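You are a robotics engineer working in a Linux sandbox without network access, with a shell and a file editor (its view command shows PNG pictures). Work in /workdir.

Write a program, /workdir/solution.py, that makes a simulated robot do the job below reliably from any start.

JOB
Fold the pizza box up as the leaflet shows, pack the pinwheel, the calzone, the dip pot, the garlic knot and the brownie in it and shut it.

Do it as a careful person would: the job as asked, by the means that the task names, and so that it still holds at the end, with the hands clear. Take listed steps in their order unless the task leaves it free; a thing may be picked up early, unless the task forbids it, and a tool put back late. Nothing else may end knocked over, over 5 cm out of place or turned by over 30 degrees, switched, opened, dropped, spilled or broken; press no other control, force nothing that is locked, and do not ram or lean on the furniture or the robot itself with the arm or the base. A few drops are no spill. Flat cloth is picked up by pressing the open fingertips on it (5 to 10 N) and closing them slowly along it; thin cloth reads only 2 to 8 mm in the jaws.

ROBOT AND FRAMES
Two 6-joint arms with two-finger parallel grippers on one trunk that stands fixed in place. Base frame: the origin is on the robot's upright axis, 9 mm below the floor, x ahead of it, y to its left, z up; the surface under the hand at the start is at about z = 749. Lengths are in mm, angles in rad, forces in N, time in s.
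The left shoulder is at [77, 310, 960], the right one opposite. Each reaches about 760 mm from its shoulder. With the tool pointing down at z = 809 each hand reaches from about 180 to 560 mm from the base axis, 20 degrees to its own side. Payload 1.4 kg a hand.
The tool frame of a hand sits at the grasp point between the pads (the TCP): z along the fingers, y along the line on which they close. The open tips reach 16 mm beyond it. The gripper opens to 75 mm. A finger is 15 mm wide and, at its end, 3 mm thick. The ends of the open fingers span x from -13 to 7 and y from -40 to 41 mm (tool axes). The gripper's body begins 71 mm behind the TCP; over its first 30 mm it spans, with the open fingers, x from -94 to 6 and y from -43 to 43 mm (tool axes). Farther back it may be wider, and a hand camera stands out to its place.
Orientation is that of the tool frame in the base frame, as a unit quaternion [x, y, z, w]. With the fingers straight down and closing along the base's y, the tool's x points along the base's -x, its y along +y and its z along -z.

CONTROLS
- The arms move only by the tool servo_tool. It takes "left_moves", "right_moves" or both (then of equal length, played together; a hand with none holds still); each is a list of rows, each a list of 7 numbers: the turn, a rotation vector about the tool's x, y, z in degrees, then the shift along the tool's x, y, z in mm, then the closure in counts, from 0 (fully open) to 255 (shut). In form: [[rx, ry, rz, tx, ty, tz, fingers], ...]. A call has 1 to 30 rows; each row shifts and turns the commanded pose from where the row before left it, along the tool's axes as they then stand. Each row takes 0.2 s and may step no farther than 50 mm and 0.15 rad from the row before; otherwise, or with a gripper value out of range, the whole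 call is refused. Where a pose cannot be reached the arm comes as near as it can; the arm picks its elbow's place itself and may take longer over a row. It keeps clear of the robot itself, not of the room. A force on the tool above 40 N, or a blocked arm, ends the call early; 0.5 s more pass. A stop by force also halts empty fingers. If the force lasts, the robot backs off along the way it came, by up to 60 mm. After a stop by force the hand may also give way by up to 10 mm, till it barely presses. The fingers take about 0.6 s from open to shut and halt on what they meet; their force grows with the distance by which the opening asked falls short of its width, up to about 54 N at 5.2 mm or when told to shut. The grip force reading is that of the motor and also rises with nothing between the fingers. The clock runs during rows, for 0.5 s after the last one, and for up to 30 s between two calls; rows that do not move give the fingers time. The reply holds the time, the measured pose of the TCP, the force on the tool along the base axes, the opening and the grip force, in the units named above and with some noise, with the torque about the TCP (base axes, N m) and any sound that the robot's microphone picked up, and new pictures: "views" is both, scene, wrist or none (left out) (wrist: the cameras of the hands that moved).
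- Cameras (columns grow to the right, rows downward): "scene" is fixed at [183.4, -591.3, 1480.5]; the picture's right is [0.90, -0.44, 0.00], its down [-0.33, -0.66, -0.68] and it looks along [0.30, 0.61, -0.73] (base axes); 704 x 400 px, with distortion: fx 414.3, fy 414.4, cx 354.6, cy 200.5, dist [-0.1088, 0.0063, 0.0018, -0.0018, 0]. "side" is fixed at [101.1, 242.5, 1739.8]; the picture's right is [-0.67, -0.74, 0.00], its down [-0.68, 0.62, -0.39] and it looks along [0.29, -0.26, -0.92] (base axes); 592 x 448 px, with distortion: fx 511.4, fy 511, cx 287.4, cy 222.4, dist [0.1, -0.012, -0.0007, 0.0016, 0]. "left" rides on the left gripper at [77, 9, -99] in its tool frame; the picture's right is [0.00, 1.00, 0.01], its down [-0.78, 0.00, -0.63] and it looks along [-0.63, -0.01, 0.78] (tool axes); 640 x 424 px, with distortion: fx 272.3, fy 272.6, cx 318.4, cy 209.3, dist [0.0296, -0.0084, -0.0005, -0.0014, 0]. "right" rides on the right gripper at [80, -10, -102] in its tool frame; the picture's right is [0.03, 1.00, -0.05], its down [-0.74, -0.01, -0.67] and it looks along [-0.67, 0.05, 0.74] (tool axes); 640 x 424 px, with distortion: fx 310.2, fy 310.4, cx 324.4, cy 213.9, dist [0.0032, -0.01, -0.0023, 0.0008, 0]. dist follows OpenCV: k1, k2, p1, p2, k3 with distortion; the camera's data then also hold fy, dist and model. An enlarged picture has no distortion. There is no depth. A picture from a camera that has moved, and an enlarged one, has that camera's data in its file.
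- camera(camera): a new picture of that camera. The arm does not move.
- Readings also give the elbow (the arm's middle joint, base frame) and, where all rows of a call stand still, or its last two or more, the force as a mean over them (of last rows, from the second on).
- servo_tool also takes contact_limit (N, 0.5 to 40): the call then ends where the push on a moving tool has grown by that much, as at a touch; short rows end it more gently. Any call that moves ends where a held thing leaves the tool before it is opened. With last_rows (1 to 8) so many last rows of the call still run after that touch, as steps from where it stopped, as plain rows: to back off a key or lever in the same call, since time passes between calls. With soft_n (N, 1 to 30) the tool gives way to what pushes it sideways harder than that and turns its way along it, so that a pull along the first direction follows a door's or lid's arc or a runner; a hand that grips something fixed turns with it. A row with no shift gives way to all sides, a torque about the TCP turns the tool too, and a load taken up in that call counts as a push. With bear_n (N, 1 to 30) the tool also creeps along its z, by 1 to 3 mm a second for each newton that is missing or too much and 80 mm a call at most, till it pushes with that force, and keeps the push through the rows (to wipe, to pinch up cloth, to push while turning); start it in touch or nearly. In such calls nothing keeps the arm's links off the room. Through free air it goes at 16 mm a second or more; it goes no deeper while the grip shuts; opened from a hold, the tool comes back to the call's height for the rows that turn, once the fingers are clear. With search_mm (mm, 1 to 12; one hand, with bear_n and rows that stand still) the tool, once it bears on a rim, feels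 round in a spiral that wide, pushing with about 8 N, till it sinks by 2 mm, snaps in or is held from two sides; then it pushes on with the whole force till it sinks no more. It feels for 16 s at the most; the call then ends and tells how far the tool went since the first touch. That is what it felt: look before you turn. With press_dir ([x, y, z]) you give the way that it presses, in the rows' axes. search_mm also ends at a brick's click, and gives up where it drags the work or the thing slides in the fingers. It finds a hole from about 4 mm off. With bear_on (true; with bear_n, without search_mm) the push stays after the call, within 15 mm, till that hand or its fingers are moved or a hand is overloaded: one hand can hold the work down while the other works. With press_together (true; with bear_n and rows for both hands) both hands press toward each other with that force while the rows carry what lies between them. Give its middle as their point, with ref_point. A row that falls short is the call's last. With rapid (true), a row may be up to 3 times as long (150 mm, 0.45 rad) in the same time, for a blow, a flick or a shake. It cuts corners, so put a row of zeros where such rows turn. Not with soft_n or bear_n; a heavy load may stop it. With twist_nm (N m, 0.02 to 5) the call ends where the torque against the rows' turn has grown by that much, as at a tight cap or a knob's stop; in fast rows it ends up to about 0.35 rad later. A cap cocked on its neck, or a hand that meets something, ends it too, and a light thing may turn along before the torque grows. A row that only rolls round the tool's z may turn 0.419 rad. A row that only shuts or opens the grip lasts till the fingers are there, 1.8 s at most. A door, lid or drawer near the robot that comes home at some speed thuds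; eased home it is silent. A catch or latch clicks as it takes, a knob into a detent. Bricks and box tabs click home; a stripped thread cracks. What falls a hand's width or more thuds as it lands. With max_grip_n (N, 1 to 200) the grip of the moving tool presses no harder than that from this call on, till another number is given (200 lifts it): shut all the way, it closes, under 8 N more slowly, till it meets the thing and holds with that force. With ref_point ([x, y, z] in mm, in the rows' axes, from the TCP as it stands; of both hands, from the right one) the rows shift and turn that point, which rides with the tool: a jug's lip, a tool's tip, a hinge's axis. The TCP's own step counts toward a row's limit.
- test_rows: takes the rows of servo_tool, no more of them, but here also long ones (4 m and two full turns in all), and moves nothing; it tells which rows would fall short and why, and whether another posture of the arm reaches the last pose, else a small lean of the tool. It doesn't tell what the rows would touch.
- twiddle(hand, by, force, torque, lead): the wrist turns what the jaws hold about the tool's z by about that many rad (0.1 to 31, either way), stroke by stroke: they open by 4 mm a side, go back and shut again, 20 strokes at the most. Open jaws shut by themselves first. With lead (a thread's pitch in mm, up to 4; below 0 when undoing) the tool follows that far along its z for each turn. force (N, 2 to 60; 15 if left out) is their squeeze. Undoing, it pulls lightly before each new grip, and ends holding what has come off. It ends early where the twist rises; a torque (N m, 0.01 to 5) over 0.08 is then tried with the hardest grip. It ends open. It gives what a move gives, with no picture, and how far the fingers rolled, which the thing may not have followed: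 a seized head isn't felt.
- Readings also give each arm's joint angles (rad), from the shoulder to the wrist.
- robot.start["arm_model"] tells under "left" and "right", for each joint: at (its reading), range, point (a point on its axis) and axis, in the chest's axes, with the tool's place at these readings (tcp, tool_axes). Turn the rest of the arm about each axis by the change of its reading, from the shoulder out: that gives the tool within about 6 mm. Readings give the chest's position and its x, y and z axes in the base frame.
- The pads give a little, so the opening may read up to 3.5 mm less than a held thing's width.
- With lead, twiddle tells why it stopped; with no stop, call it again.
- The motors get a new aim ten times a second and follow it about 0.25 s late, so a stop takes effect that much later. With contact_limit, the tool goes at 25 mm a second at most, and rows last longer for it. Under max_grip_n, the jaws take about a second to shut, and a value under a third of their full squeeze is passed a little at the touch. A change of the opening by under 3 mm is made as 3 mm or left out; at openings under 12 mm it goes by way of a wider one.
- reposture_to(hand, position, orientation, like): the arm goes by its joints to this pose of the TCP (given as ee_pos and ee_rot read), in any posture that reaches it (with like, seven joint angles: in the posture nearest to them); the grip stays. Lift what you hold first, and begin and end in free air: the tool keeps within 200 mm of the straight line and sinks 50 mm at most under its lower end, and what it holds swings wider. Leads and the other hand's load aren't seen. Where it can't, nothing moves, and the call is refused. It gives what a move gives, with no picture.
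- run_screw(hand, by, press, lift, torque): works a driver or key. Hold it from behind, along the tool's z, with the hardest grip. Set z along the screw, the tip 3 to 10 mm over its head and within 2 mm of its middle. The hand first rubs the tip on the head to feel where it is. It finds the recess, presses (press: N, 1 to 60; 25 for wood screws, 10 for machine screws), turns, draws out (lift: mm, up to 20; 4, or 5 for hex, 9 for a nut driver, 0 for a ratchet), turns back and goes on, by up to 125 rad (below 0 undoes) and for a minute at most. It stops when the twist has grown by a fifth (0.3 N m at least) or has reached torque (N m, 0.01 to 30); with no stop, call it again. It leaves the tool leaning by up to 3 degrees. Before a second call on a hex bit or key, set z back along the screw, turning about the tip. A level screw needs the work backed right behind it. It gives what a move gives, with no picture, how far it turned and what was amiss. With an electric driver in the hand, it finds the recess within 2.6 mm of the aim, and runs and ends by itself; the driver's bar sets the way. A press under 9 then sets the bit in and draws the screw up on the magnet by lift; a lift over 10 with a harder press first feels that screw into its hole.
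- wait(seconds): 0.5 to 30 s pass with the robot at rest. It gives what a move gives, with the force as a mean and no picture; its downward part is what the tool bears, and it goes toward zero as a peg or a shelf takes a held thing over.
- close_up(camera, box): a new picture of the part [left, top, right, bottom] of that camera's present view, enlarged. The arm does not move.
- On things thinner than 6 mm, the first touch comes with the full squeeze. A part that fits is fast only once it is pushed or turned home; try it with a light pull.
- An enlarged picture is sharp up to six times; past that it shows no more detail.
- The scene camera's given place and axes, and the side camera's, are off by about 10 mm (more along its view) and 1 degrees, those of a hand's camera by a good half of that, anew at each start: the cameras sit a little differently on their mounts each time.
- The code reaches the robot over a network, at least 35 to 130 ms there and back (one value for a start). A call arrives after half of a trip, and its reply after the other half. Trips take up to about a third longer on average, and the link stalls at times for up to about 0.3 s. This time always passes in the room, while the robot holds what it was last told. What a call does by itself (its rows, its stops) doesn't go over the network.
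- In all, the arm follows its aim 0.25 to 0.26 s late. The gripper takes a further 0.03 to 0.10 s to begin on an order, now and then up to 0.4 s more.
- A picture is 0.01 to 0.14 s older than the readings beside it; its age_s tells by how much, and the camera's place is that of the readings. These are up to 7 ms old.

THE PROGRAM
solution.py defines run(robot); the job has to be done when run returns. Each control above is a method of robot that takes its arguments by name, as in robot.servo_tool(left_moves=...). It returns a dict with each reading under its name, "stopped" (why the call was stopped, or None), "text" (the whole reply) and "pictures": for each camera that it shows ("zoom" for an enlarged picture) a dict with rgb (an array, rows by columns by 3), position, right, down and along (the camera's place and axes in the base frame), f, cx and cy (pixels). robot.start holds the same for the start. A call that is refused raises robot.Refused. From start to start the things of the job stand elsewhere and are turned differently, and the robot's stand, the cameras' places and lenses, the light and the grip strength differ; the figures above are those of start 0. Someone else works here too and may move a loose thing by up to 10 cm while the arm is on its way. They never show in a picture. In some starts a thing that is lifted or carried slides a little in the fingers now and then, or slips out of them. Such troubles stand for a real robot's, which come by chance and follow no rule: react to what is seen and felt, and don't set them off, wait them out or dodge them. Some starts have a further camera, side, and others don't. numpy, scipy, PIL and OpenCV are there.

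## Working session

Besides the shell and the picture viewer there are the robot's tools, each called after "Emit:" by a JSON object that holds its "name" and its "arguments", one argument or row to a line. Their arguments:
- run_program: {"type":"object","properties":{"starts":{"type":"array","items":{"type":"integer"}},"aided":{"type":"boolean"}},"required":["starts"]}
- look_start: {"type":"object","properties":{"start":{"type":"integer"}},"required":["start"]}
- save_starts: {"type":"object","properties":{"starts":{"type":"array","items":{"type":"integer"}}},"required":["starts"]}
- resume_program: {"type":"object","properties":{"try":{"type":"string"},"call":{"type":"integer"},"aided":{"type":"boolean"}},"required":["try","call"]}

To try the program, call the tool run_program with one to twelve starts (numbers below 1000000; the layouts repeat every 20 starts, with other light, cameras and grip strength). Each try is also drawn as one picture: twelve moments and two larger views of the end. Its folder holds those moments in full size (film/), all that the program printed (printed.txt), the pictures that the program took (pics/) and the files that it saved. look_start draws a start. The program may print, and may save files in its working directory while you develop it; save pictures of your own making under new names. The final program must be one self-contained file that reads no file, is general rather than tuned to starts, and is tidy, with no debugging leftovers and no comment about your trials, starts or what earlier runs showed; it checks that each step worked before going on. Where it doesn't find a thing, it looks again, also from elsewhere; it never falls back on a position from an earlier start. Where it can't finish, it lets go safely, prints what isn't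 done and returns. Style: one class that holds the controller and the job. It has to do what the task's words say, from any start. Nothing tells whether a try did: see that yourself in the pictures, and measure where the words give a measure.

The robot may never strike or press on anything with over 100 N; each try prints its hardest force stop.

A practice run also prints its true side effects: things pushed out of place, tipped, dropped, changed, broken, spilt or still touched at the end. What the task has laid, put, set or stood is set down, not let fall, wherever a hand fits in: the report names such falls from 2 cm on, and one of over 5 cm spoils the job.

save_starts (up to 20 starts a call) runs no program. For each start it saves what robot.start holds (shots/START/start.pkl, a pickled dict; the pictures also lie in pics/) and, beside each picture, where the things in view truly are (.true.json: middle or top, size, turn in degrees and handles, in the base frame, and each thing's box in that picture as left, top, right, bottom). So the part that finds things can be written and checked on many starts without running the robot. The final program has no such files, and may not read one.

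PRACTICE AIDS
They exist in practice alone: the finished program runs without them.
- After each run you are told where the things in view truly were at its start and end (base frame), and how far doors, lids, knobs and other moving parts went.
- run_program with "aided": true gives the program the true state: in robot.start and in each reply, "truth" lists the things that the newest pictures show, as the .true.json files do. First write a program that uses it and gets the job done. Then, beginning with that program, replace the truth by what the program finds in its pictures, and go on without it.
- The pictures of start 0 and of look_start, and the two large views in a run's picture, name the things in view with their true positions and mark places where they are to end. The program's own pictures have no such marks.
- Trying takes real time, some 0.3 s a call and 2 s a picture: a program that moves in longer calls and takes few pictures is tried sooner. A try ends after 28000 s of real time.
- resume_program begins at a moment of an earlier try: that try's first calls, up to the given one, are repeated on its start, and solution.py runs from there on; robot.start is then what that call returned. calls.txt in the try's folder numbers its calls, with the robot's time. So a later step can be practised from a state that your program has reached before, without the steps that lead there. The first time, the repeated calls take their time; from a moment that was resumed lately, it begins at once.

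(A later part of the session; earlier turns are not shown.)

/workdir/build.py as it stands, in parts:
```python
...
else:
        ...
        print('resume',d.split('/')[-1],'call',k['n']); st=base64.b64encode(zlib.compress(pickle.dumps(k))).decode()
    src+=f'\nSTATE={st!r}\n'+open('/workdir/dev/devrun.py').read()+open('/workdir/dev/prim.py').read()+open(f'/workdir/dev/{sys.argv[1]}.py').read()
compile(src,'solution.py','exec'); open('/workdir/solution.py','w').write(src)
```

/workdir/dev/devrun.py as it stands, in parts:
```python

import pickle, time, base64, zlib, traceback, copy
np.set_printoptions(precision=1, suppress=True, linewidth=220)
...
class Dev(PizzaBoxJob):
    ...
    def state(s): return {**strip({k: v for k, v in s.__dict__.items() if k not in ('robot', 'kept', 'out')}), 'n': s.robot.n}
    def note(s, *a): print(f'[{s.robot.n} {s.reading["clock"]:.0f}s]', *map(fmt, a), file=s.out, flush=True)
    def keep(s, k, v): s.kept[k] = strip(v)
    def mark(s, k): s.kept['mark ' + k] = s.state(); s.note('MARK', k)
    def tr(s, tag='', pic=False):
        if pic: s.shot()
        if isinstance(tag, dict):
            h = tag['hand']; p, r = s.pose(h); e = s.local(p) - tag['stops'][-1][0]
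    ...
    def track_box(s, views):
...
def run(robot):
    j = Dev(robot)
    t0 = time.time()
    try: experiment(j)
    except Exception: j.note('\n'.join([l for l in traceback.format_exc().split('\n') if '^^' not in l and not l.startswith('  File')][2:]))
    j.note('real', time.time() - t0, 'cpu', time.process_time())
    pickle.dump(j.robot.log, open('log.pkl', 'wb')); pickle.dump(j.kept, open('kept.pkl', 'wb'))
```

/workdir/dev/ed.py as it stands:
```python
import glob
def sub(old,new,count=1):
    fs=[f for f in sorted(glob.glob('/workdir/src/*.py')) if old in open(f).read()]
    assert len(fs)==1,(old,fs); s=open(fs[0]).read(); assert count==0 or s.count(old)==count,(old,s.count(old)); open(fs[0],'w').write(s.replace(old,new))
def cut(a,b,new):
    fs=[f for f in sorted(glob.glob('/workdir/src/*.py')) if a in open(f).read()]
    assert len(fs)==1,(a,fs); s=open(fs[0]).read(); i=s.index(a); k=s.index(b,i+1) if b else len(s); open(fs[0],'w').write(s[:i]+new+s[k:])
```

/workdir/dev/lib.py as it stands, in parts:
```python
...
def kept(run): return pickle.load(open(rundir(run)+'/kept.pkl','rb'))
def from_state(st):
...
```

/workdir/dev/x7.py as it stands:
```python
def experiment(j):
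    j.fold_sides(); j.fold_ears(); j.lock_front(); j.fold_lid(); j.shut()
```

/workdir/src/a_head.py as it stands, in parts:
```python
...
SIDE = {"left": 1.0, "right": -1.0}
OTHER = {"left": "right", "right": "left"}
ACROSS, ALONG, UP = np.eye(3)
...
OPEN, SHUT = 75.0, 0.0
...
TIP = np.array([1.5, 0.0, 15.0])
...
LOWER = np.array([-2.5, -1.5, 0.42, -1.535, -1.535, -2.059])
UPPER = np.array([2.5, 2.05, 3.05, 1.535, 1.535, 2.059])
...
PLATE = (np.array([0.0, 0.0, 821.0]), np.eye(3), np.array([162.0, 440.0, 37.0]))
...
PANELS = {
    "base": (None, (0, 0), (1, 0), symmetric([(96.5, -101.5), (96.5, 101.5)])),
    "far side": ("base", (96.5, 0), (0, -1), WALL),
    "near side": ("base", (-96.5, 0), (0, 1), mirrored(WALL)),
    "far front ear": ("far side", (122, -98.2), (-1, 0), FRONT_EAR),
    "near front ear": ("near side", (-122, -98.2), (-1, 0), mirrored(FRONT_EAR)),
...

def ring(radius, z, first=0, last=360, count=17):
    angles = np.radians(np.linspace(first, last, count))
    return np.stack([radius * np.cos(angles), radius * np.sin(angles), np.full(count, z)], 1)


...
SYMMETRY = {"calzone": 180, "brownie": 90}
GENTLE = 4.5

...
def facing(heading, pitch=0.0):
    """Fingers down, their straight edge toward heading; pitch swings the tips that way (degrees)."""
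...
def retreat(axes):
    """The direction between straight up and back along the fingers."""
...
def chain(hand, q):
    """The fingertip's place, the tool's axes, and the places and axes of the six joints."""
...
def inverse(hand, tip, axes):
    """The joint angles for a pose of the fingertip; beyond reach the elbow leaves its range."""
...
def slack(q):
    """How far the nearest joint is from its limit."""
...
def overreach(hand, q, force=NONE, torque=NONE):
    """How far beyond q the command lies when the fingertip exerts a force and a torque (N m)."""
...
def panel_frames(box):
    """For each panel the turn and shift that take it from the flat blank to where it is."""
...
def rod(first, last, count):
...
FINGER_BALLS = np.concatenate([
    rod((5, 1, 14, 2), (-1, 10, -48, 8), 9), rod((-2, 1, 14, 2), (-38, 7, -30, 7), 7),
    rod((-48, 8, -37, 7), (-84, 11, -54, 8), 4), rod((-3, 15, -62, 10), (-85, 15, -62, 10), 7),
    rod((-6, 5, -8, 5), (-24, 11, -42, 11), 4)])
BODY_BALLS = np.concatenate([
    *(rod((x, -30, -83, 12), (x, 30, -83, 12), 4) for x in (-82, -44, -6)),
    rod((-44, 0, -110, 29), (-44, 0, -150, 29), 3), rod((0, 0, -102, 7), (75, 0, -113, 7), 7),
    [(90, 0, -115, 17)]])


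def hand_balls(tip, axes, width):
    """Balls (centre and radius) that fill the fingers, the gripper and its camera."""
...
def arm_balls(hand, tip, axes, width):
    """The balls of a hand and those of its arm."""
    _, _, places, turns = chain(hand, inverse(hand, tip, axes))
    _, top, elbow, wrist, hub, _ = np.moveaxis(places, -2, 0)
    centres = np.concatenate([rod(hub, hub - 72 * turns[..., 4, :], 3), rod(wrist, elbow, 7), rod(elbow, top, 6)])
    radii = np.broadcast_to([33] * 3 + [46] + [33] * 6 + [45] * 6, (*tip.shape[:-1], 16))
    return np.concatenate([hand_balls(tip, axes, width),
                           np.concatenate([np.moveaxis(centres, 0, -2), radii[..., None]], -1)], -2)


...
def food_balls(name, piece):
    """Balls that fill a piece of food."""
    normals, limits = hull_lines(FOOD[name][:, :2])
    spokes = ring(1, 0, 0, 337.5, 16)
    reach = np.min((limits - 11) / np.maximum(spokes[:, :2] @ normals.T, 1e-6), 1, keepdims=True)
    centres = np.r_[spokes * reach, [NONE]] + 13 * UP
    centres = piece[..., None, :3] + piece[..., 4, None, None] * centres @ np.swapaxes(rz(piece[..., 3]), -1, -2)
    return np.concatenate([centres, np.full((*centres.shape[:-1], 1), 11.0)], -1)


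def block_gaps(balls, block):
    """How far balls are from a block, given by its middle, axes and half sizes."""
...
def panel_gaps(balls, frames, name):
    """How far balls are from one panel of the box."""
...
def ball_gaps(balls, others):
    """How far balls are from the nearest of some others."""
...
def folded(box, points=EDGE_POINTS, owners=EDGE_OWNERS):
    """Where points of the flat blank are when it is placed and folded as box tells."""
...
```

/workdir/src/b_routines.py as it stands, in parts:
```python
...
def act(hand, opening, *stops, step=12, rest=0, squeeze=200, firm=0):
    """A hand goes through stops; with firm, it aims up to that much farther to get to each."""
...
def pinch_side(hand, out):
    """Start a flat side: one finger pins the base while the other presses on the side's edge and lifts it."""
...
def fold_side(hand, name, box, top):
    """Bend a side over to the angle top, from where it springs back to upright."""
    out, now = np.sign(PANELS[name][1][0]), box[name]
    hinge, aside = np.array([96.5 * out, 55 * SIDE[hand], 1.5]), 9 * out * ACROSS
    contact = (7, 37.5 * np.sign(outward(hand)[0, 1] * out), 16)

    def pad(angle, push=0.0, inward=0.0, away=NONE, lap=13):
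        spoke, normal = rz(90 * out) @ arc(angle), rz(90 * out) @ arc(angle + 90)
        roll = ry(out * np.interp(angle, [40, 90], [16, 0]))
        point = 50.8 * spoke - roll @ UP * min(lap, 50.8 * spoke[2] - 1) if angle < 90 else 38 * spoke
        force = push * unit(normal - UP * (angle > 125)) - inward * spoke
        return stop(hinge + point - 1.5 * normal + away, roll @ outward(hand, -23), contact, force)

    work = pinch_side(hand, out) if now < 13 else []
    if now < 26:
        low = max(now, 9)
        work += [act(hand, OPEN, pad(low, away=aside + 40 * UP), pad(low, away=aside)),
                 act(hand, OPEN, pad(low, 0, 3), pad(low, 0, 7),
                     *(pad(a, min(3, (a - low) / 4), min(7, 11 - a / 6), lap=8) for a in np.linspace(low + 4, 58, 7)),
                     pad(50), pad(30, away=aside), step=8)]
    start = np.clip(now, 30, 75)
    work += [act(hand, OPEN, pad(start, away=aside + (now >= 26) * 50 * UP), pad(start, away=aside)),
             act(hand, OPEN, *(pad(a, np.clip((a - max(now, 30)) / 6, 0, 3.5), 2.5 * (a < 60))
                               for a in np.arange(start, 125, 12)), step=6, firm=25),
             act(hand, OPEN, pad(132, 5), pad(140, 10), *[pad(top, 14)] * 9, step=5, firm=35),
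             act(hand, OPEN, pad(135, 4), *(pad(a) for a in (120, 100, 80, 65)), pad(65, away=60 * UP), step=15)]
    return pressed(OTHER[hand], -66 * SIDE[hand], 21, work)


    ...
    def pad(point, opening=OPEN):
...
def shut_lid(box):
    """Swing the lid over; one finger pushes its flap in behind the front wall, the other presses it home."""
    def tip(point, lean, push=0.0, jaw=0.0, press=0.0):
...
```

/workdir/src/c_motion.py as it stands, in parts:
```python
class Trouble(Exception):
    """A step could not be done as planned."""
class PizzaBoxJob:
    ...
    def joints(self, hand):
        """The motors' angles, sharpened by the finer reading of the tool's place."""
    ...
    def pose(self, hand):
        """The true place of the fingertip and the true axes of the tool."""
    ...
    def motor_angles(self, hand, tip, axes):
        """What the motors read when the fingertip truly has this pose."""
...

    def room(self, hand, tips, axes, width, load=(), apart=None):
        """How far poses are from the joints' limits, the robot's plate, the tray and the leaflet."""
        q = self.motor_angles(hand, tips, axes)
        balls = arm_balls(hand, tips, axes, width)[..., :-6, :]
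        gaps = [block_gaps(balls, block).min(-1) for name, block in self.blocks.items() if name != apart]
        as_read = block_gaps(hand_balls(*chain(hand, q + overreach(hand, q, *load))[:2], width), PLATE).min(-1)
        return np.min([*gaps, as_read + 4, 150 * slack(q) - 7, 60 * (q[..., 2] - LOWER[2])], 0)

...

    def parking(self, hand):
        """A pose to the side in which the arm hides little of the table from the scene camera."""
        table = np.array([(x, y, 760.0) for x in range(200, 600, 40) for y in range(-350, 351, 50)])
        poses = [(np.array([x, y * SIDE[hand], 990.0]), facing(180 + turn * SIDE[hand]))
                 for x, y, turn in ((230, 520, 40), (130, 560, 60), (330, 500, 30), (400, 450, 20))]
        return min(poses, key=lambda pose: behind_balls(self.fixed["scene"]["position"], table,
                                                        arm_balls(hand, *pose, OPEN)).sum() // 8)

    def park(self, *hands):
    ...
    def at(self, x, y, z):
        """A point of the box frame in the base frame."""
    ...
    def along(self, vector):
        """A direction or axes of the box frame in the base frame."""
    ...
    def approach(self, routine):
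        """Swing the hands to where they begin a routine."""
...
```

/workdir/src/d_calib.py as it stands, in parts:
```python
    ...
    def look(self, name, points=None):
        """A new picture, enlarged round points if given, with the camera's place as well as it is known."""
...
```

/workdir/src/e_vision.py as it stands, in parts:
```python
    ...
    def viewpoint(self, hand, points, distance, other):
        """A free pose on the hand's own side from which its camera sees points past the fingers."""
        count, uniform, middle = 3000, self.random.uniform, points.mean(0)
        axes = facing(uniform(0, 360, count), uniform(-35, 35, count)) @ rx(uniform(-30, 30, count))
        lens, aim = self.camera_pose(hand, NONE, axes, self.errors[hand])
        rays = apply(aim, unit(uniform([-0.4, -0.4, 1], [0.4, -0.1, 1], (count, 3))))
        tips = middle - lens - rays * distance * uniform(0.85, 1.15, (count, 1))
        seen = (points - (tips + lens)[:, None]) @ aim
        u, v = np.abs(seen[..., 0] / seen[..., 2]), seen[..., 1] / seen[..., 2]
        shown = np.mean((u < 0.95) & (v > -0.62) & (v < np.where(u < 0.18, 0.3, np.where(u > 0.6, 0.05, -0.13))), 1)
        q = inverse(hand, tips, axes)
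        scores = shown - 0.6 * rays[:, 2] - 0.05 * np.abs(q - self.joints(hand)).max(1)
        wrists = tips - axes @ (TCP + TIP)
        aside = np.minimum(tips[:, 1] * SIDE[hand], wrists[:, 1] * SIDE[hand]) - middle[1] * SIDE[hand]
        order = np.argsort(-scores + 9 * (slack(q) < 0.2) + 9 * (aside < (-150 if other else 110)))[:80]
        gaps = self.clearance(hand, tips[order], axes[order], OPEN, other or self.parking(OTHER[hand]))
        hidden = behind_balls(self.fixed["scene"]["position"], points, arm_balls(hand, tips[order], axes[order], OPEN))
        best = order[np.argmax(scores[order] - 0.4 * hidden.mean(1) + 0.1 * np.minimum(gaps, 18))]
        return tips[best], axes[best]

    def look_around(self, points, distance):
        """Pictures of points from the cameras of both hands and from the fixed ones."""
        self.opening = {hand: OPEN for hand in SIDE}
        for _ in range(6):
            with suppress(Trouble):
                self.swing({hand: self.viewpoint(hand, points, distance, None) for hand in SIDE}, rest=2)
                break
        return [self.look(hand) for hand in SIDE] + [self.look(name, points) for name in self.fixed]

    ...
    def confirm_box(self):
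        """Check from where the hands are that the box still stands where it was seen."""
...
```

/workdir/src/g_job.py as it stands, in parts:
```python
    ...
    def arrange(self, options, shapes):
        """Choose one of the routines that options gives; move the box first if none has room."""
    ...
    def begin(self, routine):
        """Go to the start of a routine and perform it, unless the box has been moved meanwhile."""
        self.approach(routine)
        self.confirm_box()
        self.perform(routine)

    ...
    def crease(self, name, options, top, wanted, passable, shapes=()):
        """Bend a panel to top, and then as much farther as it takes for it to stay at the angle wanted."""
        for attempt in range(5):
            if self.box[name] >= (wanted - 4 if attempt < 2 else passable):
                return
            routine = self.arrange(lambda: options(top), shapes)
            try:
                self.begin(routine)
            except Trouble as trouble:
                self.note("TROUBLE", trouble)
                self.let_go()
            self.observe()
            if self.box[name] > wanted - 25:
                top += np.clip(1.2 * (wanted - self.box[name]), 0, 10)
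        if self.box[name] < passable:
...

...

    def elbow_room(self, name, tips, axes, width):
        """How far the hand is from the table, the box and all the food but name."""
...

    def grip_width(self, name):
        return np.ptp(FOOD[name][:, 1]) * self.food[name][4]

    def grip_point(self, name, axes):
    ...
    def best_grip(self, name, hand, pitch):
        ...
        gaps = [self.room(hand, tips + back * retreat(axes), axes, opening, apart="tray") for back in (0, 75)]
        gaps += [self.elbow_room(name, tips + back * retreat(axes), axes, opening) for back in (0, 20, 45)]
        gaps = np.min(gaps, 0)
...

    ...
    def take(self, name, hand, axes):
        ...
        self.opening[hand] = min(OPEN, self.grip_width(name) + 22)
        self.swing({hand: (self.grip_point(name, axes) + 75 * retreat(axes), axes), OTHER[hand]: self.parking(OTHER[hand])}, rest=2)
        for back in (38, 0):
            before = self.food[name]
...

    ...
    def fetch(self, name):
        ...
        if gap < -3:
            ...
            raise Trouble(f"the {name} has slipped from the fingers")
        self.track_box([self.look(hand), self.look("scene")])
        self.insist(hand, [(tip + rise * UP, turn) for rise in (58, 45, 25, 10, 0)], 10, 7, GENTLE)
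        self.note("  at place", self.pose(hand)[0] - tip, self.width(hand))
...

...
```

```bash
cd /workdir && cat > /tmp/e.py <<'EOF'
exec(open('/workdir/dev/ed.py').read())
sub("def ring(radius, z, first=0, last=360, count=17):","def ring(radius, z, first=0, last=337.5, count=16):")
sub("ring(1, 0, 0, 337.5, 16)","ring(1, 0)")
sub("GENTLE = 4.5","GENTLE = 4.0")
cut('''    def room(self''','''    def parking(self''','''    def surroundings(self, hand, tips, axes, width, load=(), apart=None):
        """How far the arm is from itself, the robot's plate, the tray and the leaflet at these poses."""
        q = self.motor_angles(hand, tips, axes)
        balls = arm_balls(hand, tips, axes, width)
        lower, upper = balls[..., :-UPPER_ARM, :], balls[..., -UPPER_ARM:, :]
        gaps = [block_gaps(lower, block).min(-1) for name, block in self.blocks.items() if name != apart]
        camera = np.linalg.norm(upper[..., :3] - (tips + axes @ (BODY_BALLS[-1, :3] - TIP))[..., None, :], axis=-1)
        as_read = block_gaps(hand_balls(*chain(hand, q + overreach(hand, q, *load))[:2], width), PLATE)
        return np.min([*gaps, as_read.min(-1) + 4, camera.min(-1) - 58], 0)

    def room(self, hand, tips, axes, *more, **named):
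        """As surroundings, and also from the limits of its joints."""
        q = self.motor_angles(hand, tips, axes)
        limits = np.minimum(150 * slack(q) - 7, 60 * (q[..., 2] - LOWER[2]))
        return np.minimum(self.surroundings(hand, tips, axes, *more, **named), limits)

    def clearance(self, hand, tips, axes, width, other=None):
        """As surroundings, and also from the table, the box and the other arm in its present or a given pose."""
        balls, frames = arm_balls(hand, tips, axes, width), panel_frames(self.box)
        others = arm_balls(OTHER[hand], *(other or self.pose(OTHER[hand]))[:2], self.opening[OTHER[hand]])
        gaps = [panel_gaps(balls, frames, name) for name in PANELS]
        gaps += [ball_gaps(balls, others), balls[..., 2] - balls[..., 3] - self.box["z"] - 25]
        return np.minimum(np.min(gaps, (0, -1)), self.surroundings(hand, tips, axes, width))

    def free_way(self, hand, goal, other=None):
        """Poses that lead to goal along a straight line of the joints, bent round what is in the way."""
        start, width = self.pose(hand), max(self.opening[hand], self.width(hand))
        q0, q1 = inverse(hand, *start), inverse(hand, *goal[:2])
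        count = int(max(np.linalg.norm(goal[0] - start[0]) / 28, np.max(np.abs(q1 - q0)) / 0.115)) + 3
        tips, turns, _, _ = chain(hand, np.linspace(q0, q1, count))
        tips[:, 2] = np.maximum(tips[:, 2], min(start[0][2], goal[0][2]))
        share = np.linspace(0, 1, count)[1:-1, None]
        arches = np.sin(np.pi * share) ** 0.6 * np.c_[1 - share, share]
        ends = self.clearance(hand, tips[[0, -1]], turns[[0, -1]], width, other)
        wanted = np.minimum(np.min(ends + 7 * count * np.c_[share, 1 - share] - 7, 1), 26)
        bulges = np.array([0, 40, 80, 140])[:, None, None] * np.array([UP, UP])
        for spread in (70, 90, 50, 90, 50, 30, 90, 50, 30, 20):
            q = self.motor_angles(hand, tips[1:-1] + arches @ bulges, turns[1:-1] + 0 * bulges[:, :1, None])
            q = inverse(hand, tips[1:-1] + arches @ bulges, turns[1:-1]) + np.clip(q, LOWER + 0.04, UPPER - 0.04) - q
            ways = chain(hand, q)[:2]
            gaps = self.clearance(hand, *ways, width, other)
            lacks = np.maximum(wanted - gaps, 0)
            best = np.argmin(np.sum(lacks ** 2, 1) + np.linalg.norm(bulges, axis=(1, 2)) / 2)
            if lacks[best].max() < 7:
                break
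            bulges = bulges[best] + self.random.normal(0, spread, (24, 2, 3)) * (np.arange(24) > 0)[:, None, None]
        if np.any((lacks[best] > 10) & (gaps[best] < 3)):
            raise Trouble(f"the {hand} arm has no free way")
        return [*zip(ways[0][best], ways[1][best]), goal[:2]]

    def swing(self, goals, rest=0, squeeze=200):
        """Take one or both hands to poses through free air; where their ways cross, one after the other."""
        def balls(hand, *poses):
            return np.concatenate([arm_balls(hand, *pose[:2], OPEN) for pose in poses])

        def go(ways):
            self.play({hand: self.track(hand, way, 44, rest) for hand, way in ways.items()}, squeeze)

        gaps = {hand: ball_gaps(balls(hand, goal), balls(OTHER[hand], self.pose(OTHER[hand]))).min()
                for hand, goal in goals.items()}
        order = sorted(goals, key=gaps.get, reverse=True)
        if len(goals) > 1 and min(gaps.values()) > 25:
            ways = {hand: self.free_way(hand, goal, goals[OTHER[hand]]) for hand, goal in goals.items()}
            if ball_gaps(*(balls(hand, *way[::-2]) for hand, way in ways.items())).min() > 20:
                return go(ways)
        if gaps[order[0]] < 20:
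            self.play({OTHER[order[0]]: self.track(OTHER[order[0]], self.free_way(OTHER[order[0]], self.parking(OTHER[order[0]])), 44, 0)})
        for hand in order:
            go({hand: self.free_way(hand, goals[hand])})

''')
cut('''    centres = np.concatenate([rod(hub, hub''','''    return np.concatenate([hand_balls''','''    centres = np.concatenate([rod(hub, hub - 72 * turns[..., 4, :], 3), rod(wrist, elbow, 7),
                              rod(elbow, top, UPPER_ARM - 1), [top - 60 * UP]])
    radii = np.broadcast_to([33] * 3 + [46] + [35] * 6 + [45] * UPPER_ARM, (*tip.shape[:-1], len(centres)))
''')
sub('''    [(90, 0, -115, 17)]])
''','''    [(90, 0, -115, 17)]])
UPPER_ARM = 7
''')
sub("9 * (aside < (-150 if other else 110))","9 * (aside < 100)")
sub("other or self.parking(OTHER[hand]))","other)")
sub("0.1 * np.minimum(gaps, 18))","0.1 * np.minimum(gaps, 28))")
sub('''                self.swing({hand: self.viewpoint(hand, points, distance, None) for hand in SIDE}, rest=2)
''','''                right = self.viewpoint("right", points, distance, self.parking("left"))
                self.swing({"right": right, "left": self.viewpoint("left", points, distance, right)}, rest=2)
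''')
cut('''    def elbow_room(self''','''    def grip_width''','''    def elbow_room(self, name, hand, tips, axes, width):
        """How far the hand and its arm are from the table, the box and all the food but name."""
        balls, frames = arm_balls(hand, tips, axes, width)[..., :-UPPER_ARM, :], panel_frames(self.box)
        body = balls[..., 2 * len(FINGER_BALLS):, :]
        body[..., 3] += 6
        gaps = [panel_gaps(balls, frames, panel).min(-1) for panel in PANELS if panel != "base"]
        gaps += [ball_gaps(balls, food_balls(other, piece)).min(-1) for other, piece in self.food.items() if other != name]
        return np.min([*gaps, np.min(body[..., 2] - body[..., 3], -1) - self.box["z"] - 4], 0)

''')
sub("self.elbow_room(name, ","self.elbow_room(name, hand, ",2)
sub('''        self.swing({hand: (self.grip_point(name, axes) + 75 * retreat(axes), axes), OTHER[hand]: self.parking(OTHER[hand])}, rest=2)
''','''        self.park(OTHER[hand])
        self.swing({hand: (self.grip_point(name, axes) + 75 * retreat(axes), axes)}, rest=2)
''')
sub('''        self.track_box([self.look(hand), self.look("scene")])
        self.insist''','''        self.confirm_box()
        self.insist''')
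EOF
python3 /tmp/e.py
python3 - <<'EOF'
s=open('/workdir/dev/devrun.py').read()
s=s.replace('''    def note(s, *a): print(f'[{s.robot.n} {s.reading["clock"]:.0f}s]', *map(fmt, a), file=s.out, flush=True)
''','''    def note(s, *a):
        print(f'[{s.robot.n} {s.reading["clock"]:.0f}s]', *map(fmt, a), file=s.out, flush=True)
        if a[0] in ('TROUBLE', 'AGAIN'):
            s.robot.troubles = s.robot.__dict__.get('troubles', 0) + 1
            if s.robot.troubles > LIMIT: raise RuntimeError('too many troubles')
''').replace("import pickle,","LIMIT = 3\nimport pickle,")
s=s.replace("not l.startswith('  File')][2:]))","not l.startswith('  File')][-3:]))")
open('/workdir/dev/devrun.py','w').write(s)
exec(open('/workdir/dev/ed.py').read())
sub('''            routine = self.arrange(lambda: options(top), shapes)
            try:
                self.begin(routine)
''','''            self.note("AGAIN" if attempt else "first", name, self.box[name], top)
            try:
                self.begin(self.arrange(lambda: options(top), shapes))
''')
EOF
cat > dev/p3.py <<'EOF'
exec(open('/workdir/dev/lib.py').read())
import time
j=from_state(kept('050')['mark to shut']); j.food={}
P={h:j.pose(h) for h in SIDE}; j.pose=lambda h:P[h]
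def track(h,way,*a): return way
def play(ws,*a):
    for h,w in ws.items():
        g=j.clearance(h,np.array([p[0] for p in w]),np.array([p[1] for p in w]),75); P[h]=w[-1]; print(h[0],len(w),int(g.min()),end='; ')
    print(end='| ')
j.track=track; j.play=play; j.look=lambda *a:None
for k in range(4):
    t=time.time(); j.look_around(folded(j.box)[::12],370); j.approach(shut_lid(j.box)); j.swing({'left':(j.at(47,45,80),facing(150,-28))}); j.park('left'); print('%.1fs'%(time.time()-t))
    if k==1: j.box.update({'lid':45,'back wall':50})
EOF
python3 dev/p3.py
```

```text
r 6 33; l 6 81; | l 13 21; r 10 40; | l 15 31; | l 26 28; | 0.2s
r 9 77; l 20 83; | l 12 50; r 9 63; | l 15 31; | l 26 28; | 0.2s
r 11 74; l 22 67; | l 10 32; r 11 63; | l 12 -18; | l 26 -21; | 0.3s
r 13 37; l 21 29; | r 13 19; | l 11 32; | l 12 -18; | l 26 -21; | 0.5s
```

```bash
cd /workdir && cat > /tmp/e.py <<'EOF'
exec(open('/workdir/dev/ed.py').read())
cut('''    work = pinch_side(hand, out) if now < 13 else []''','''             act(hand, OPEN, pad(132, 5)''','''    def lift(low, high, lap):
        """The pad bears on the side's edge and takes it along."""
        angles = [low, *np.linspace(low + 4, high, 7)]
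        return act(hand, OPEN, pad(low, away=aside, lap=lap), pad(low, 0, 2.5, lap=lap),
                   *(pad(a, min(3, (a - low) / 4), min(7, 11 - a / 6), lap=lap) for a in angles), step=8)

    work = pinch_side(hand, out) if now < 8 else []
    work += [act(hand, OPEN, pad(np.clip(now, 9, 75), away=aside + 45 * UP))]
    if now < 18:
        work += [lift(max(now, 9), 52, 8), act(hand, OPEN, pad(45), pad(30, away=aside), step=8)]
    start = np.clip(now, 68, 75)
    work += [lift(max(now, 20), 60, 16) if now < 50 else act(hand, OPEN, pad(min(now, 75), away=aside)),
             act(hand, OPEN, *(pad(a, np.clip((a - now) / 6, 0, 3.5)) for a in np.arange(start, 125, 12)), step=6, firm=25),
''')
EOF
python3 /tmp/e.py; echo 'def experiment(j):
    if not STATE: j.calibrate(); truebox(j); j.survey_table(); j.mark("cal")
    j.fold_sides(); j.fold_ears(); j.lock_front(); j.fold_lid(); j.pack(); j.shut()' > dev/x7.py; python3 dev/p1.py 045_start17; python3 build.py x7
```

```text
045_start17 fS 1:13 nS ->(373,-82,10) 1:13 fb 0:30 nb 0:14 ff 0:22 nf 0:38 front 0:43 lid 0:15 near wing 1:9 far wing ->(369,-94,19) 0:20 flap 2:12 shut ->(362,-100,10) 0:21 18s
```

Emit:
{"name": "run_program", "arguments": {
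  "starts": [1,2,5,8,10,15],
  "aided": true
}}

```text
start 1: the program ran to its end; ended at 339 s after 280 calls; force stops 0; side effects: none; picture: runs/054_start1/film.png
truly, at the start (base frame, mm): pizza box middle [339.0, -169.0, 741.0], turned 5.0 degrees; pinwheel middle [559.0, -52.0, 753.0], turned 37.0 degrees; pizza box inside top [338.0, -168.0, 742.0], turned 5.0 degrees; calzone middle [573.0, 32.0, 755.0], turned -120.0 degrees; dip pot middle [563.0, 113.0, 754.0], turned 114.0 degrees; garlic knot middle [559.0, -190.0, 754.0], turned 51.0 degrees; brownie middle [584.0, -114.0, 753.0], turned -158.0 degrees; pizza box front wall middle [349.0, -296.0, 741.0], turned to -0.0 degrees (shut 90.0, open 0.0); pizza box wall top middle [351.0, -325.0, 741.0], turned to -0.0 degrees (shut 90.0, open 0.0); pizza box left side middle [217.0, -179.0, 741.0], turned to 0.0 degrees (shut 90.0, open 0.0); pizza box left front ear middle [227.0, -306.0, 741.0], turned to -0.0 degrees (shut 90.0, open 0.0); pizza box inner wall middle [354.0, -353.0, 741.0], turned to 0.0 degrees (shut 90.0, open 0.0); pizza box right side middle [460.0, -159.0, 741.0], turned to 0.0 degrees (shut 90.0, open 0.0); pizza box right front ear middle [471.0, -286.0, 741.0], turned to -0.0 degrees (shut 90.0, open 0.0); pizza box back wall middle [328.0, -42.0, 741.0], turned to -0.0 degrees (shut 90.0, open 0.0); pizza box left back ear middle [207.0, -53.0, 741.0], turned to 0.0 degrees (shut 90.0, open 0.0)
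truly, at the end (base frame, mm): pizza box middle [375.0, -183.0, 741.0], turned 6.0 degrees; pinwheel middle [559.0, -52.0, 753.0], turned 37.0 degrees; pizza box inside top [375.0, -181.0, 742.0], turned 6.0 degrees; calzone middle [573.0, 32.0, 755.0], turned -120.0 degrees; dip pot middle [563.0, 113.0, 754.0], turned 114.0 degrees; garlic knot middle [559.0, -190.0, 754.0], turned 51.0 degrees; brownie middle [584.0, -114.0, 753.0], turned -158.0 degrees; pizza box left side middle [254.0, -197.0, 745.0], turned to 9.8 degrees (shut 90.0, open 0.0); pizza box left front ear middle [268.0, -323.0, 745.0], turned to 0.0 degrees (shut 90.0, open 0.0); pizza box right back ear middle [461.0, -46.0, 766.0], turned to -3.4 degrees (shut 90.0, open 0.0); pizza box front wall middle [389.0, -309.0, 741.0], turned to 0.0 degrees (shut 90.0, open 0.0); pizza box lid middle [347.0, 65.0, 741.0], turned to -0.0 degrees (shut 90.0, open 0.0); pizza box back wall middle [361.0, -57.0, 741.0], turned to 0.0 degrees (shut 90.0, open 0.0); pizza box wall top middle [392.0, -338.0, 741.0], turned to -0.0 degrees (shut 90.0, open 0.0); pizza box inner wall middle [395.0, -366.0, 741.0], turned to -0.0 degrees (shut 90.0, open 0.0); pizza box left back ear middle [240.0, -71.0, 745.0], turned to 0.0 degrees (shut 90.0, open 0.0)
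truly, parts that move: pizza box front wall turns from 90 (shut) to 0 (open) degrees: -0 at the start, -0 to -0 on the way, 0 at the end; pizza box wall top turns from 90 (shut) to 0 (open) degrees: -0 at the start, -0 to -0 on the way, -0 at the end; pizza box left side turns from 90 (shut) to 0 (open) degrees: 0 at the start, 0 to 9.8 on the way, 9.8 at the end; pizza box left front ear turns from 90 (shut) to 0 (open) degrees: -0 at the start, -0 to -0 on the way, 0 at the end; pizza box inner wall turns from 90 (shut) to 0 (open) degrees: 0 at the start, 0 to 0 on the way, -0 at the end; pizza box right side turns from 90 (shut) to 0 (open) degrees: 0 at the start, 0 to 142.3 on the way, 84.1 at the end; pizza box right front ear turns from 90 (shut) to 0 (open) degrees: -0 at the start, -16.8 to -0 on the way, -3.4 at the end; pizza box back wall turns from 90 (shut) to 0 (open) degrees: -0 at the start, -0 to 0.1 on the way, 0 at the end

start 2: the program ran to its end; ended at 46 s after 35 calls; force stops 0; side effects: none; picture: runs/054_start2/film.png
truly, at the start (base frame, mm): pizza box middle [340.0, 48.0, 750.0], turned 16.0 degrees; pinwheel middle [560.0, 58.0, 761.0], turned -17.0 degrees; pizza box inside top [340.0, 49.0, 751.0], turned 16.0 degrees; calzone middle [542.0, 135.0, 764.0], turned -107.0 degrees; dip pot middle [534.0, 264.0, 763.0], turned 129.0 degrees; garlic knot middle [565.0, -23.0, 765.0], turned 177.0 degrees; brownie middle [568.0, -94.0, 763.0], turned 126.0 degrees; pizza box left front ear middle [257.0, -108.0, 750.0], turned to -0.0 degrees (shut 90.0, open 0.0); pizza box left side middle [223.0, 15.0, 750.0], turned to 0.0 degrees (shut 90.0, open 0.0); pizza box front wall middle [374.0, -75.0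, 750.0], turned to -0.0 degrees (shut 90.0, open 0.0); pizza box wall top middle [382.0, -103.0, 750.0], turned to -0.0 degrees (shut 90.0, open 0.0); pizza box back wall middle [306.0, 170.0, 750.0], turned to -0.0 degrees (shut 90.0, open 0.0); pizza box inner wall middle [390.0, -130.0, 750.0], turned to 0.0 degrees (shut 90.0, open 0.0); pizza box left back ear middle [189.0, 137.0, 750.0], turned to 0.0 degrees (shut 90.0, open 0.0); pizza box lid middle [273.0, 288.0, 750.0], turned to 0.0 degrees (shut 90.0, open 0.0); pizza box right back ear middle [424.0, 203.0, 750.0], turned to 0.0 degrees (shut 90.0, open 0.0)
truly, at the end (base frame, mm): pizza box middle [340.0, 48.0, 750.0], turned 16.0 degrees; pinwheel middle [560.0, 58.0, 761.0], turned -17.0 degrees; pizza box inside top [340.0, 49.0, 751.0], turned 16.0 degrees; calzone middle [542.0, 135.0, 764.0], turned -107.0 degrees; dip pot middle [534.0, 264.0, 763.0], turned 129.0 degrees; garlic knot middle [565.0, -23.0, 765.0], turned 177.0 degrees; brownie middle [568.0, -94.0, 763.0], turned 126.0 degrees; pizza box left back ear middle [189.0, 137.0, 750.0], turned to 0.0 degrees (shut 90.0, open 0.0); pizza box back wall middle [306.0, 170.0, 750.0], turned to -0.0 degrees (shut 90.0, open 0.0); pizza box left lid wing middle [164.0, 261.0, 750.0], turned to 0.0 degrees (shut 90.0, open 0.0); pizza box left side middle [223.0, 15.0, 750.0], turned to 0.0 degrees (shut 90.0, open 0.0); pizza box lid middle [273.0, 288.0, 750.0], turned to 0.0 degrees (shut 90.0, open 0.0); pizza box right back ear middle [424.0, 203.0, 750.0], turned to 0.0 degrees (shut 90.0, open 0.0); pizza box right lid wing middle [380.0, 321.0, 750.0], turned to 0.0 degrees (shut 90.0, open 0.0); pizza box left front ear middle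 [257.0, -108.0, 750.0], turned to -0.0 degrees (shut 90.0, open 0.0); pizza box lid flap middle [242.0, 401.0, 750.0], turned to 0.0 degrees (shut 90.0, open 0.0)
truly, parts that move: pizza box left front ear turns from 90 (shut) to 0 (open) degrees: -0 at the start, -0 to -0 on the way, -0 at the end; pizza box left side turns from 90 (shut) to 0 (open) degrees: 0 at the start, 0 to 0 on the way, 0 at the end; pizza box front wall turns from 90 (shut) to 0 (open) degrees: -0 at the start, -0 to -0 on the way, -0 at the end; pizza box wall top turns from 90 (shut) to 0 (open) degrees: -0 at the start, -0 to -0 on the way, -0 at the end; pizza box back wall turns from 90 (shut) to 0 (open) degrees: -0 at the start, -0 to -0 on the way, -0 at the end; pizza box inner wall turns from 90 (shut) to 0 (open) degrees: 0 at the start, 0 to 0 on the way, 0 at the end; pizza box left back ear turns from 90 (shut) to 0 (open) degrees: 0 at the start, 0 to 0 on the way, 0 at the end; pizza box lid turns from 90 (shut) to 0 (open) degrees: 0 at the start, 0 to 0 on the way, 0 at the end

start 5: the program ran to its end; ended at 384 s after 329 calls; force stops 0; side effects: none; picture: runs/054_start5/film.png
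truly, at the start (base frame, mm): pizza box middle [319.0, -13.0, 743.0], turned 2.0 degrees; pinwheel middle [537.0, 182.0, 755.0], turned -94.0 degrees; pizza box inside top [319.0, -11.0, 745.0], turned 2.0 degrees; calzone middle [544.0, 102.0, 758.0], turned 160.0 degrees; dip pot middle [545.0, -138.0, 756.0], turned 140.0 degrees; garlic knot middle [526.0, -40.0, 759.0], turned 19.0 degrees; brownie middle [557.0, 39.0, 758.0], turned 166.0 degrees; pizza box front wall middle [324.0, -140.0, 743.0], turned to -0.0 degrees (shut 90.0, open 0.0); pizza box back wall middle [314.0, 114.0, 743.0], turned to -0.0 degrees (shut 90.0, open 0.0); pizza box wall top middle [326.0, -169.0, 743.0], turned to -0.0 degrees (shut 90.0, open 0.0); pizza box inner wall middle [327.0, -197.0, 743.0], turned to 0.0 degrees (shut 90.0, open 0.0); pizza box lid middle [309.0, 236.0, 743.0], turned to 0.0 degrees (shut 90.0, open 0.0); pizza box left front ear middle [203.0, -145.0, 743.0], turned to -0.0 degrees (shut 90.0, open 0.0); pizza box left back ear middle [192.0, 109.0, 743.0], turned to 0.0 degrees (shut 90.0, open 0.0); pizza box right back ear middle [436.0, 119.0, 743.0], turned to 0.0 degrees (shut 90.0, open 0.0); pizza box right front ear middle [446.0, -135.0, 743.0], turned to -0.0 degrees (shut 90.0, open 0.0)
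truly, at the end (base frame, mm): pizza box middle [368.0, -27.0, 744.0], turned 7.0 degrees; pinwheel middle [537.0, 182.0, 755.0], turned -94.0 degrees; pizza box inside top [368.0, -25.0, 745.0], turned 7.0 degrees; calzone middle [544.0, 102.0, 758.0], turned 160.0 degrees; dip pot middle [545.0, -138.0, 756.0], turned 140.0 degrees; garlic knot middle [526.0, -40.0, 759.0], turned 19.0 degrees; brownie middle [557.0, 39.0, 758.0], turned 166.0 degrees; pizza box lid middle [337.0, 221.0, 743.0], turned to -0.0 degrees (shut 90.0, open 0.0); pizza box back wall middle [352.0, 100.0, 744.0], turned to 0.0 degrees (shut 90.0, open 0.0); pizza box left lid wing middle [225.0, 210.0, 744.0], turned to 0.1 degrees (shut 90.0, open 0.0); pizza box left back ear middle [231.0, 84.0, 746.0], turned to 0.0 degrees (shut 90.0, open 0.0); pizza box right back ear middle [453.0, 111.0, 769.0], turned to -5.7 degrees (shut 90.0, open 0.0); pizza box left side middle [247.0, -42.0, 746.0], turned to 6.4 degrees (shut 90.0, open 0.0); pizza box right lid wing middle [448.0, 238.0, 744.0], turned to 0.1 degrees (shut 90.0, open 0.0); pizza box lid flap middle [323.0, 337.0, 744.0], turned to 0.0 degrees (shut 90.0, open 0.0); pizza box left front ear middle [263.0, -168.0, 746.0], turned to 0.0 degrees (shut 90.0, open 0.0)
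truly, parts that move: pizza box front wall turns from 90 (shut) to 0 (open) degrees: -0 at the start, -0 to 0.1 on the way, 0.1 at the end; pizza box back wall turns from 90 (shut) to 0 (open) degrees: -0 at the start, -0 to -0 on the way, 0 at the end; pizza box wall top turns from 90 (shut) to 0 (open) degrees: -0 at the start, -0 to -0 on the way, -0 at the end; pizza box inner wall turns from 90 (shut) to 0 (open) degrees: 0 at the start, 0 to 0 on the way, -0 at the end; pizza box lid turns from 90 (shut) to 0 (open) degrees: 0 at the start, 0 to 0 on the way, -0 at the end; pizza box left front ear turns from 90 (shut) to 0 (open) degrees: -0 at the start, -0 to -0 on the way, 0 at the end; pizza box left back ear turns from 90 (shut) to 0 (open) degrees: 0 at the start, 0 to 0 on the way, 0 at the end; pizza box right back ear turns from 90 (shut) to 0 (open) degrees: 0 at the start, -18.4 to 0 on the way, -5.7 at the end

start 8: the program ran to its end; ended at 216 s after 173 calls; force stops 0; side effects: none; picture: runs/054_start8/film.png
truly, at the start (base frame, mm): pizza box middle [290.0, -203.0, 733.0], turned -6.0 degrees; pinwheel middle [522.0, -76.0, 745.0], turned 143.0 degrees; pizza box inside top [290.0, -202.0, 735.0], turned -6.0 degrees; calzone middle [550.0, 113.0, 748.0], turned -36.0 degrees; dip pot middle [543.0, 42.0, 746.0], turned 141.0 degrees; garlic knot middle [513.0, -22.0, 747.0], turned -26.0 degrees; brownie middle [537.0, 229.0, 747.0], turned -3.0 degrees; pizza box back wall middle [303.0, -77.0, 733.0], turned to -0.0 degrees (shut 90.0, open 0.0); pizza box left side middle [168.0, -190.0, 733.0], turned to 0.0 degrees (shut 90.0, open 0.0); pizza box right side middle [411.0, -216.0, 733.0], turned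 to 0.0 degrees (shut 90.0, open 0.0); pizza box left back ear middle [182.0, -64.0, 733.0], turned to 0.0 degrees (shut 90.0, open 0.0); pizza box right back ear middle [424.0, -90.0, 733.0], turned to 0.0 degrees (shut 90.0, open 0.0); pizza box front wall middle [276.0, -330.0, 733.0], turned to -0.0 degrees (shut 90.0, open 0.0); pizza box wall top middle [273.0, -359.0, 733.0], turned to -0.0 degrees (shut 90.0, open 0.0); pizza box left front ear middle [155.0, -317.0, 733.0], turned to -0.0 degrees (shut 90.0, open 0.0); pizza box right front ear middle [398.0, -343.0, 733.0], turned to -0.0 degrees (shut 90.0, open 0.0)
truly, at the end (base frame, mm): pizza box middle [239.0, -186.0, 733.0], turned -19.0 degrees; pinwheel middle [522.0, -76.0, 745.0], turned 143.0 degrees; pizza box inside top [239.0, -184.0, 735.0], turned -19.0 degrees; calzone middle [550.0, 113.0, 748.0], turned -36.0 degrees; dip pot middle [543.0, 42.0, 746.0], turned 141.0 degrees; garlic knot middle [513.0, -22.0, 747.0], turned -26.0 degrees; brownie middle [537.0, 229.0, 747.0], turned -3.0 degrees; pizza box front wall middle [197.0, -306.0, 733.0], turned to -0.0 degrees (shut 90.0, open 0.0); pizza box wall top middle [188.0, -334.0, 733.0], turned to 0.0 degrees (shut 90.0, open 0.0); pizza box right front ear middle [294.0, -339.0, 758.0], turned to -1.0 degrees (shut 90.0, open 0.0); pizza box inner wall middle [179.0, -360.0, 733.0], turned to 0.0 degrees (shut 90.0, open 0.0); pizza box left front ear middle [82.0, -267.0, 733.0], turned to -0.0 degrees (shut 90.0, open 0.0); pizza box right side middle [334.0, -219.0, 758.0], turned to 79.1 degrees (shut 90.0, open 0.0); pizza box left side middle [123.0, -146.0, 733.0], turned to 0.0 degrees (shut 90.0, open 0.0); pizza box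 left back ear middle [164.0, -26.0, 733.0], turned to 0.0 degrees (shut 90.0, open 0.0); pizza box back wall middle [280.0, -65.0, 733.0], turned to 0.0 degrees (shut 90.0, open 0.0)
truly, parts that move: pizza box back wall turns from 90 (shut) to 0 (open) degrees: -0 at the start, -0 to -0 on the way, 0 at the end; pizza box left side turns from 90 (shut) to 0 (open) degrees: 0 at the start, 0 to 0 on the way, 0 at the end; pizza box right side turns from 90 (shut) to 0 (open) degrees: 0 at the start, 0 to 137.2 on the way, 79.1 at the end; pizza box left back ear turns from 90 (shut) to 0 (open) degrees: 0 at the start, 0 to 0 on the way, 0 at the end; pizza box right back ear turns from 90 (shut) to 0 (open) degrees: 0 at the start, -4.4 to 0 on the way, -1 at the end; pizza box front wall turns from 90 (shut) to 0 (open) degrees: -0 at the start, -0 to 0.1 on the way, -0 at the end; pizza box wall top turns from 90 (shut) to 0 (open) degrees: -0 at the start, -0 to -0 on the way, 0 at the end; pizza box left front ear turns from 90 (shut) to 0 (open) degrees: -0 at the start, -0 to -0 on the way, -0 at the end

start 10: the program ran to its end; ended at 510 s after 430 calls; force stops 0; side effects: none; picture: runs/054_start10/film.png
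truly, at the start (base frame, mm): pizza box middle [437.0, -101.0, 738.0], turned 6.0 degrees; pinwheel middle [641.0, 40.0, 749.0], turned 118.0 degrees; pizza box inside top [437.0, -99.0, 739.0], turned 6.0 degrees; calzone middle [637.0, 119.0, 751.0], turned -124.0 degrees; dip pot middle [636.0, -41.0, 751.0], turned 35.0 degrees; garlic knot middle [662.0, -129.0, 751.0], turned 130.0 degrees; brownie middle [594.0, 212.0, 750.0], turned -63.0 degrees; pizza box left lid wing middle [297.0, 138.0, 738.0], turned to 0.0 degrees (shut 90.0, open 0.0); pizza box left side middle [315.0, -115.0, 738.0], turned to 0.0 degrees (shut 90.0, open 0.0); pizza box left front ear middle [330.0, -241.0, 738.0], turned to -0.0 degrees (shut 90.0, open 0.0); pizza box lid middle [409.0, 147.0, 738.0], turned to 0.0 degrees (shut 90.0, open 0.0); pizza box left back ear middle [302.0, 11.0, 738.0], turned to 0.0 degrees (shut 90.0, open 0.0); pizza box lid flap middle [396.0, 263.0, 738.0], turned to 0.0 degrees (shut 90.0, open 0.0); pizza box back wall middle [423.0, 25.0, 738.0], turned to -0.0 degrees (shut 90.0, open 0.0); pizza box front wall middle [451.0, -228.0, 738.0], turned to -0.0 degrees (shut 90.0, open 0.0); pizza box wall top middle [454.0, -256.0, 738.0], turned to -0.0 degrees (shut 90.0, open 0.0)
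truly, at the end (base frame, mm): pizza box middle [397.0, -100.0, 738.0], turned -5.0 degrees; pinwheel middle [641.0, 40.0, 749.0], turned 118.0 degrees; pizza box inside top [397.0, -98.0, 739.0], turned -5.0 degrees; calzone middle [637.0, 119.0, 751.0], turned -124.0 degrees; dip pot middle [636.0, -41.0, 751.0], turned 35.0 degrees; garlic knot middle [662.0, -129.0, 751.0], turned 130.0 degrees; brownie middle [594.0, 212.0, 750.0], turned -63.0 degrees; pizza box left back ear middle [288.0, 37.0, 742.0], turned to 0.0 degrees (shut 90.0, open 0.0); pizza box left lid wing middle [308.0, 162.0, 738.0], turned to 0.1 degrees (shut 90.0, open 0.0); pizza box back wall middle [409.0, 27.0, 738.0], turned to -0.0 degrees (shut 90.0, open 0.0); pizza box left front ear middle [264.0, -216.0, 742.0], turned to 0.0 degrees (shut 90.0, open 0.0); pizza box left side middle [276.0, -89.0, 742.0], turned to 9.5 degrees (shut 90.0, open 0.0); pizza box lid middle [420.0, 148.0, 738.0], turned to 0.0 degrees (shut 90.0, open 0.0); pizza box front wall middle [386.0, -227.0, 738.0], turned to 0.0 degrees (shut 90.0, open 0.0); pizza box wall top middle [383.0, -255.0, 738.0], turned to -0.0 degrees (shut 90.0, open 0.0); pizza box inner wall middle [380.0, -284.0, 738.0], turned to -0.0 degrees (shut 90.0, open 0.0)
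truly, parts that move: pizza box left lid wing turns from 90 (shut) to 0 (open) degrees: 0 at the start, 0 to 0.1 on the way, 0.1 at the end; pizza box left side turns from 90 (shut) to 0 (open) degrees: 0 at the start, 0 to 9.7 on the way, 9.5 at the end; pizza box left front ear turns from 90 (shut) to 0 (open) degrees: -0 at the start, -0 to -0 on the way, 0 at the end; pizza box lid turns from 90 (shut) to 0 (open) degrees: 0 at the start, 0 to 0 on the way, 0 at the end; pizza box left back ear turns from 90 (shut) to 0 (open) degrees: 0 at the start, 0 to 0 on the way, 0 at the end; pizza box lid flap turns from 90 (shut) to 0 (open) degrees: 0 at the start, 0 to 0 on the way, 0 at the end; pizza box back wall turns from 90 (shut) to 0 (open) degrees: -0 at the start, -0 to -0 on the way, -0 at the end; pizza box front wall turns from 90 (shut) to 0 (open) degrees: -0 at the start, -0 to 0.1 on the way, 0 at the end

start 15: the program ran to its end; ended at 259 s after 193 calls; force stops 0; side effects: pizza box lid is still touched; picture: runs/054_start15/film.png
truly, at the start (base frame, mm): pizza box middle [303.0, -4.0, 740.0], turned -21.0 degrees; pinwheel middle [545.0, -19.0, 752.0], turned 53.0 degrees; pizza box inside top [304.0, -2.0, 742.0], turned -21.0 degrees; calzone middle [557.0, 51.0, 755.0], turned -141.0 degrees; dip pot middle [584.0, 169.0, 754.0], turned 148.0 degrees; garlic knot middle [546.0, -86.0, 755.0], turned 139.0 degrees; brownie middle [505.0, -160.0, 753.0], turned -36.0 degrees; pizza box right front ear middle [370.0, -167.0, 740.0], turned to -0.0 degrees (shut 90.0, open 0.0); pizza box lid middle [394.0, 228.0, 740.0], turned to 0.0 degrees (shut 90.0, open 0.0); pizza box back wall middle [350.0, 115.0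, 740.0], turned to -0.0 degrees (shut 90.0, open 0.0); pizza box left lid wing middle [291.0, 273.0, 740.0], turned to 0.0 degrees (shut 90.0, open 0.0); pizza box left back ear middle [236.0, 159.0, 740.0], turned to 0.0 degrees (shut 90.0, open 0.0); pizza box wall top middle [246.0, -149.0, 740.0], turned to -0.0 degrees (shut 90.0, open 0.0); pizza box front wall middle [257.0, -122.0, 740.0], turned to -0.0 degrees (shut 90.0, open 0.0); pizza box inner wall middle [236.0, -175.0, 740.0], turned to 0.0 degrees (shut 90.0, open 0.0); pizza box right lid wing middle [500.0, 191.0, 740.0], turned to 0.0 degrees (shut 90.0, open 0.0)
truly, at the end (base frame, mm): pizza box middle [270.0, 17.0, 740.0], turned -28.0 degrees; pinwheel middle [545.0, -19.0, 752.0], turned 53.0 degrees; pizza box inside top [270.0, 19.0, 742.0], turned -28.0 degrees; calzone middle [557.0, 51.0, 755.0], turned -141.0 degrees; dip pot middle [584.0, 169.0, 754.0], turned 148.0 degrees; garlic knot middle [546.0, -86.0, 755.0], turned 139.0 degrees; brownie middle [505.0, -160.0, 753.0], turned -36.0 degrees; pizza box lid middle [385.0, 238.0, 740.0], turned to 0.0 degrees (shut 90.0, open 0.0); pizza box back wall middle [329.0, 130.0, 740.0], turned to -0.0 degrees (shut 90.0, open 0.0); pizza box left lid wing middle [288.0, 293.0, 740.0], turned to 0.0 degrees (shut 90.0, open 0.0); pizza box right back ear middle [418.0, 83.0, 765.0], turned to -3.3 degrees (shut 90.0, open 0.0); pizza box front wall middle [210.0, -95.0, 740.0], turned to -0.0 degrees (shut 90.0, open 0.0); pizza box right lid wing middle [486.0, 189.0, 740.0], turned to 0.0 degrees (shut 90.0, open 0.0); pizza box left back ear middle [220.0, 186.0, 740.0], turned to 0.0 degrees (shut 90.0, open 0.0); pizza box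 right side middle [357.0, -29.0, 766.0], turned to 83.9 degrees (shut 90.0, open 0.0); pizza box wall top middle [197.0, -121.0, 740.0], turned to 0.0 degrees (shut 90.0, open 0.0)
truly, parts that move: pizza box right front ear turns from 90 (shut) to 0 (open) degrees: -0 at the start, -15.8 to -0 on the way, -3 at the end; pizza box lid turns from 90 (shut) to 0 (open) degrees: 0 at the start, 0 to 0 on the way, 0 at the end; pizza box back wall turns from 90 (shut) to 0 (open) degrees: -0 at the start, -0 to -0 on the way, -0 at the end; pizza box left lid wing turns from 90 (shut) to 0 (open) degrees: 0 at the start, 0 to 0 on the way, 0 at the end; pizza box left back ear turns from 90 (shut) to 0 (open) degrees: 0 at the start, 0 to 0 on the way, 0 at the end; pizza box wall top turns from 90 (shut) to 0 (open) degrees: -0 at the start, -0 to -0 on the way, 0 at the end; pizza box front wall turns from 90 (shut) to 0 (open) degrees: -0 at the start, -0 to 0.1 on the way, -0 at the end; pizza box inner wall turns from 90 (shut) to 0 (open) degrees: 0 at the start, 0 to 0 on the way, 0 at the end
```

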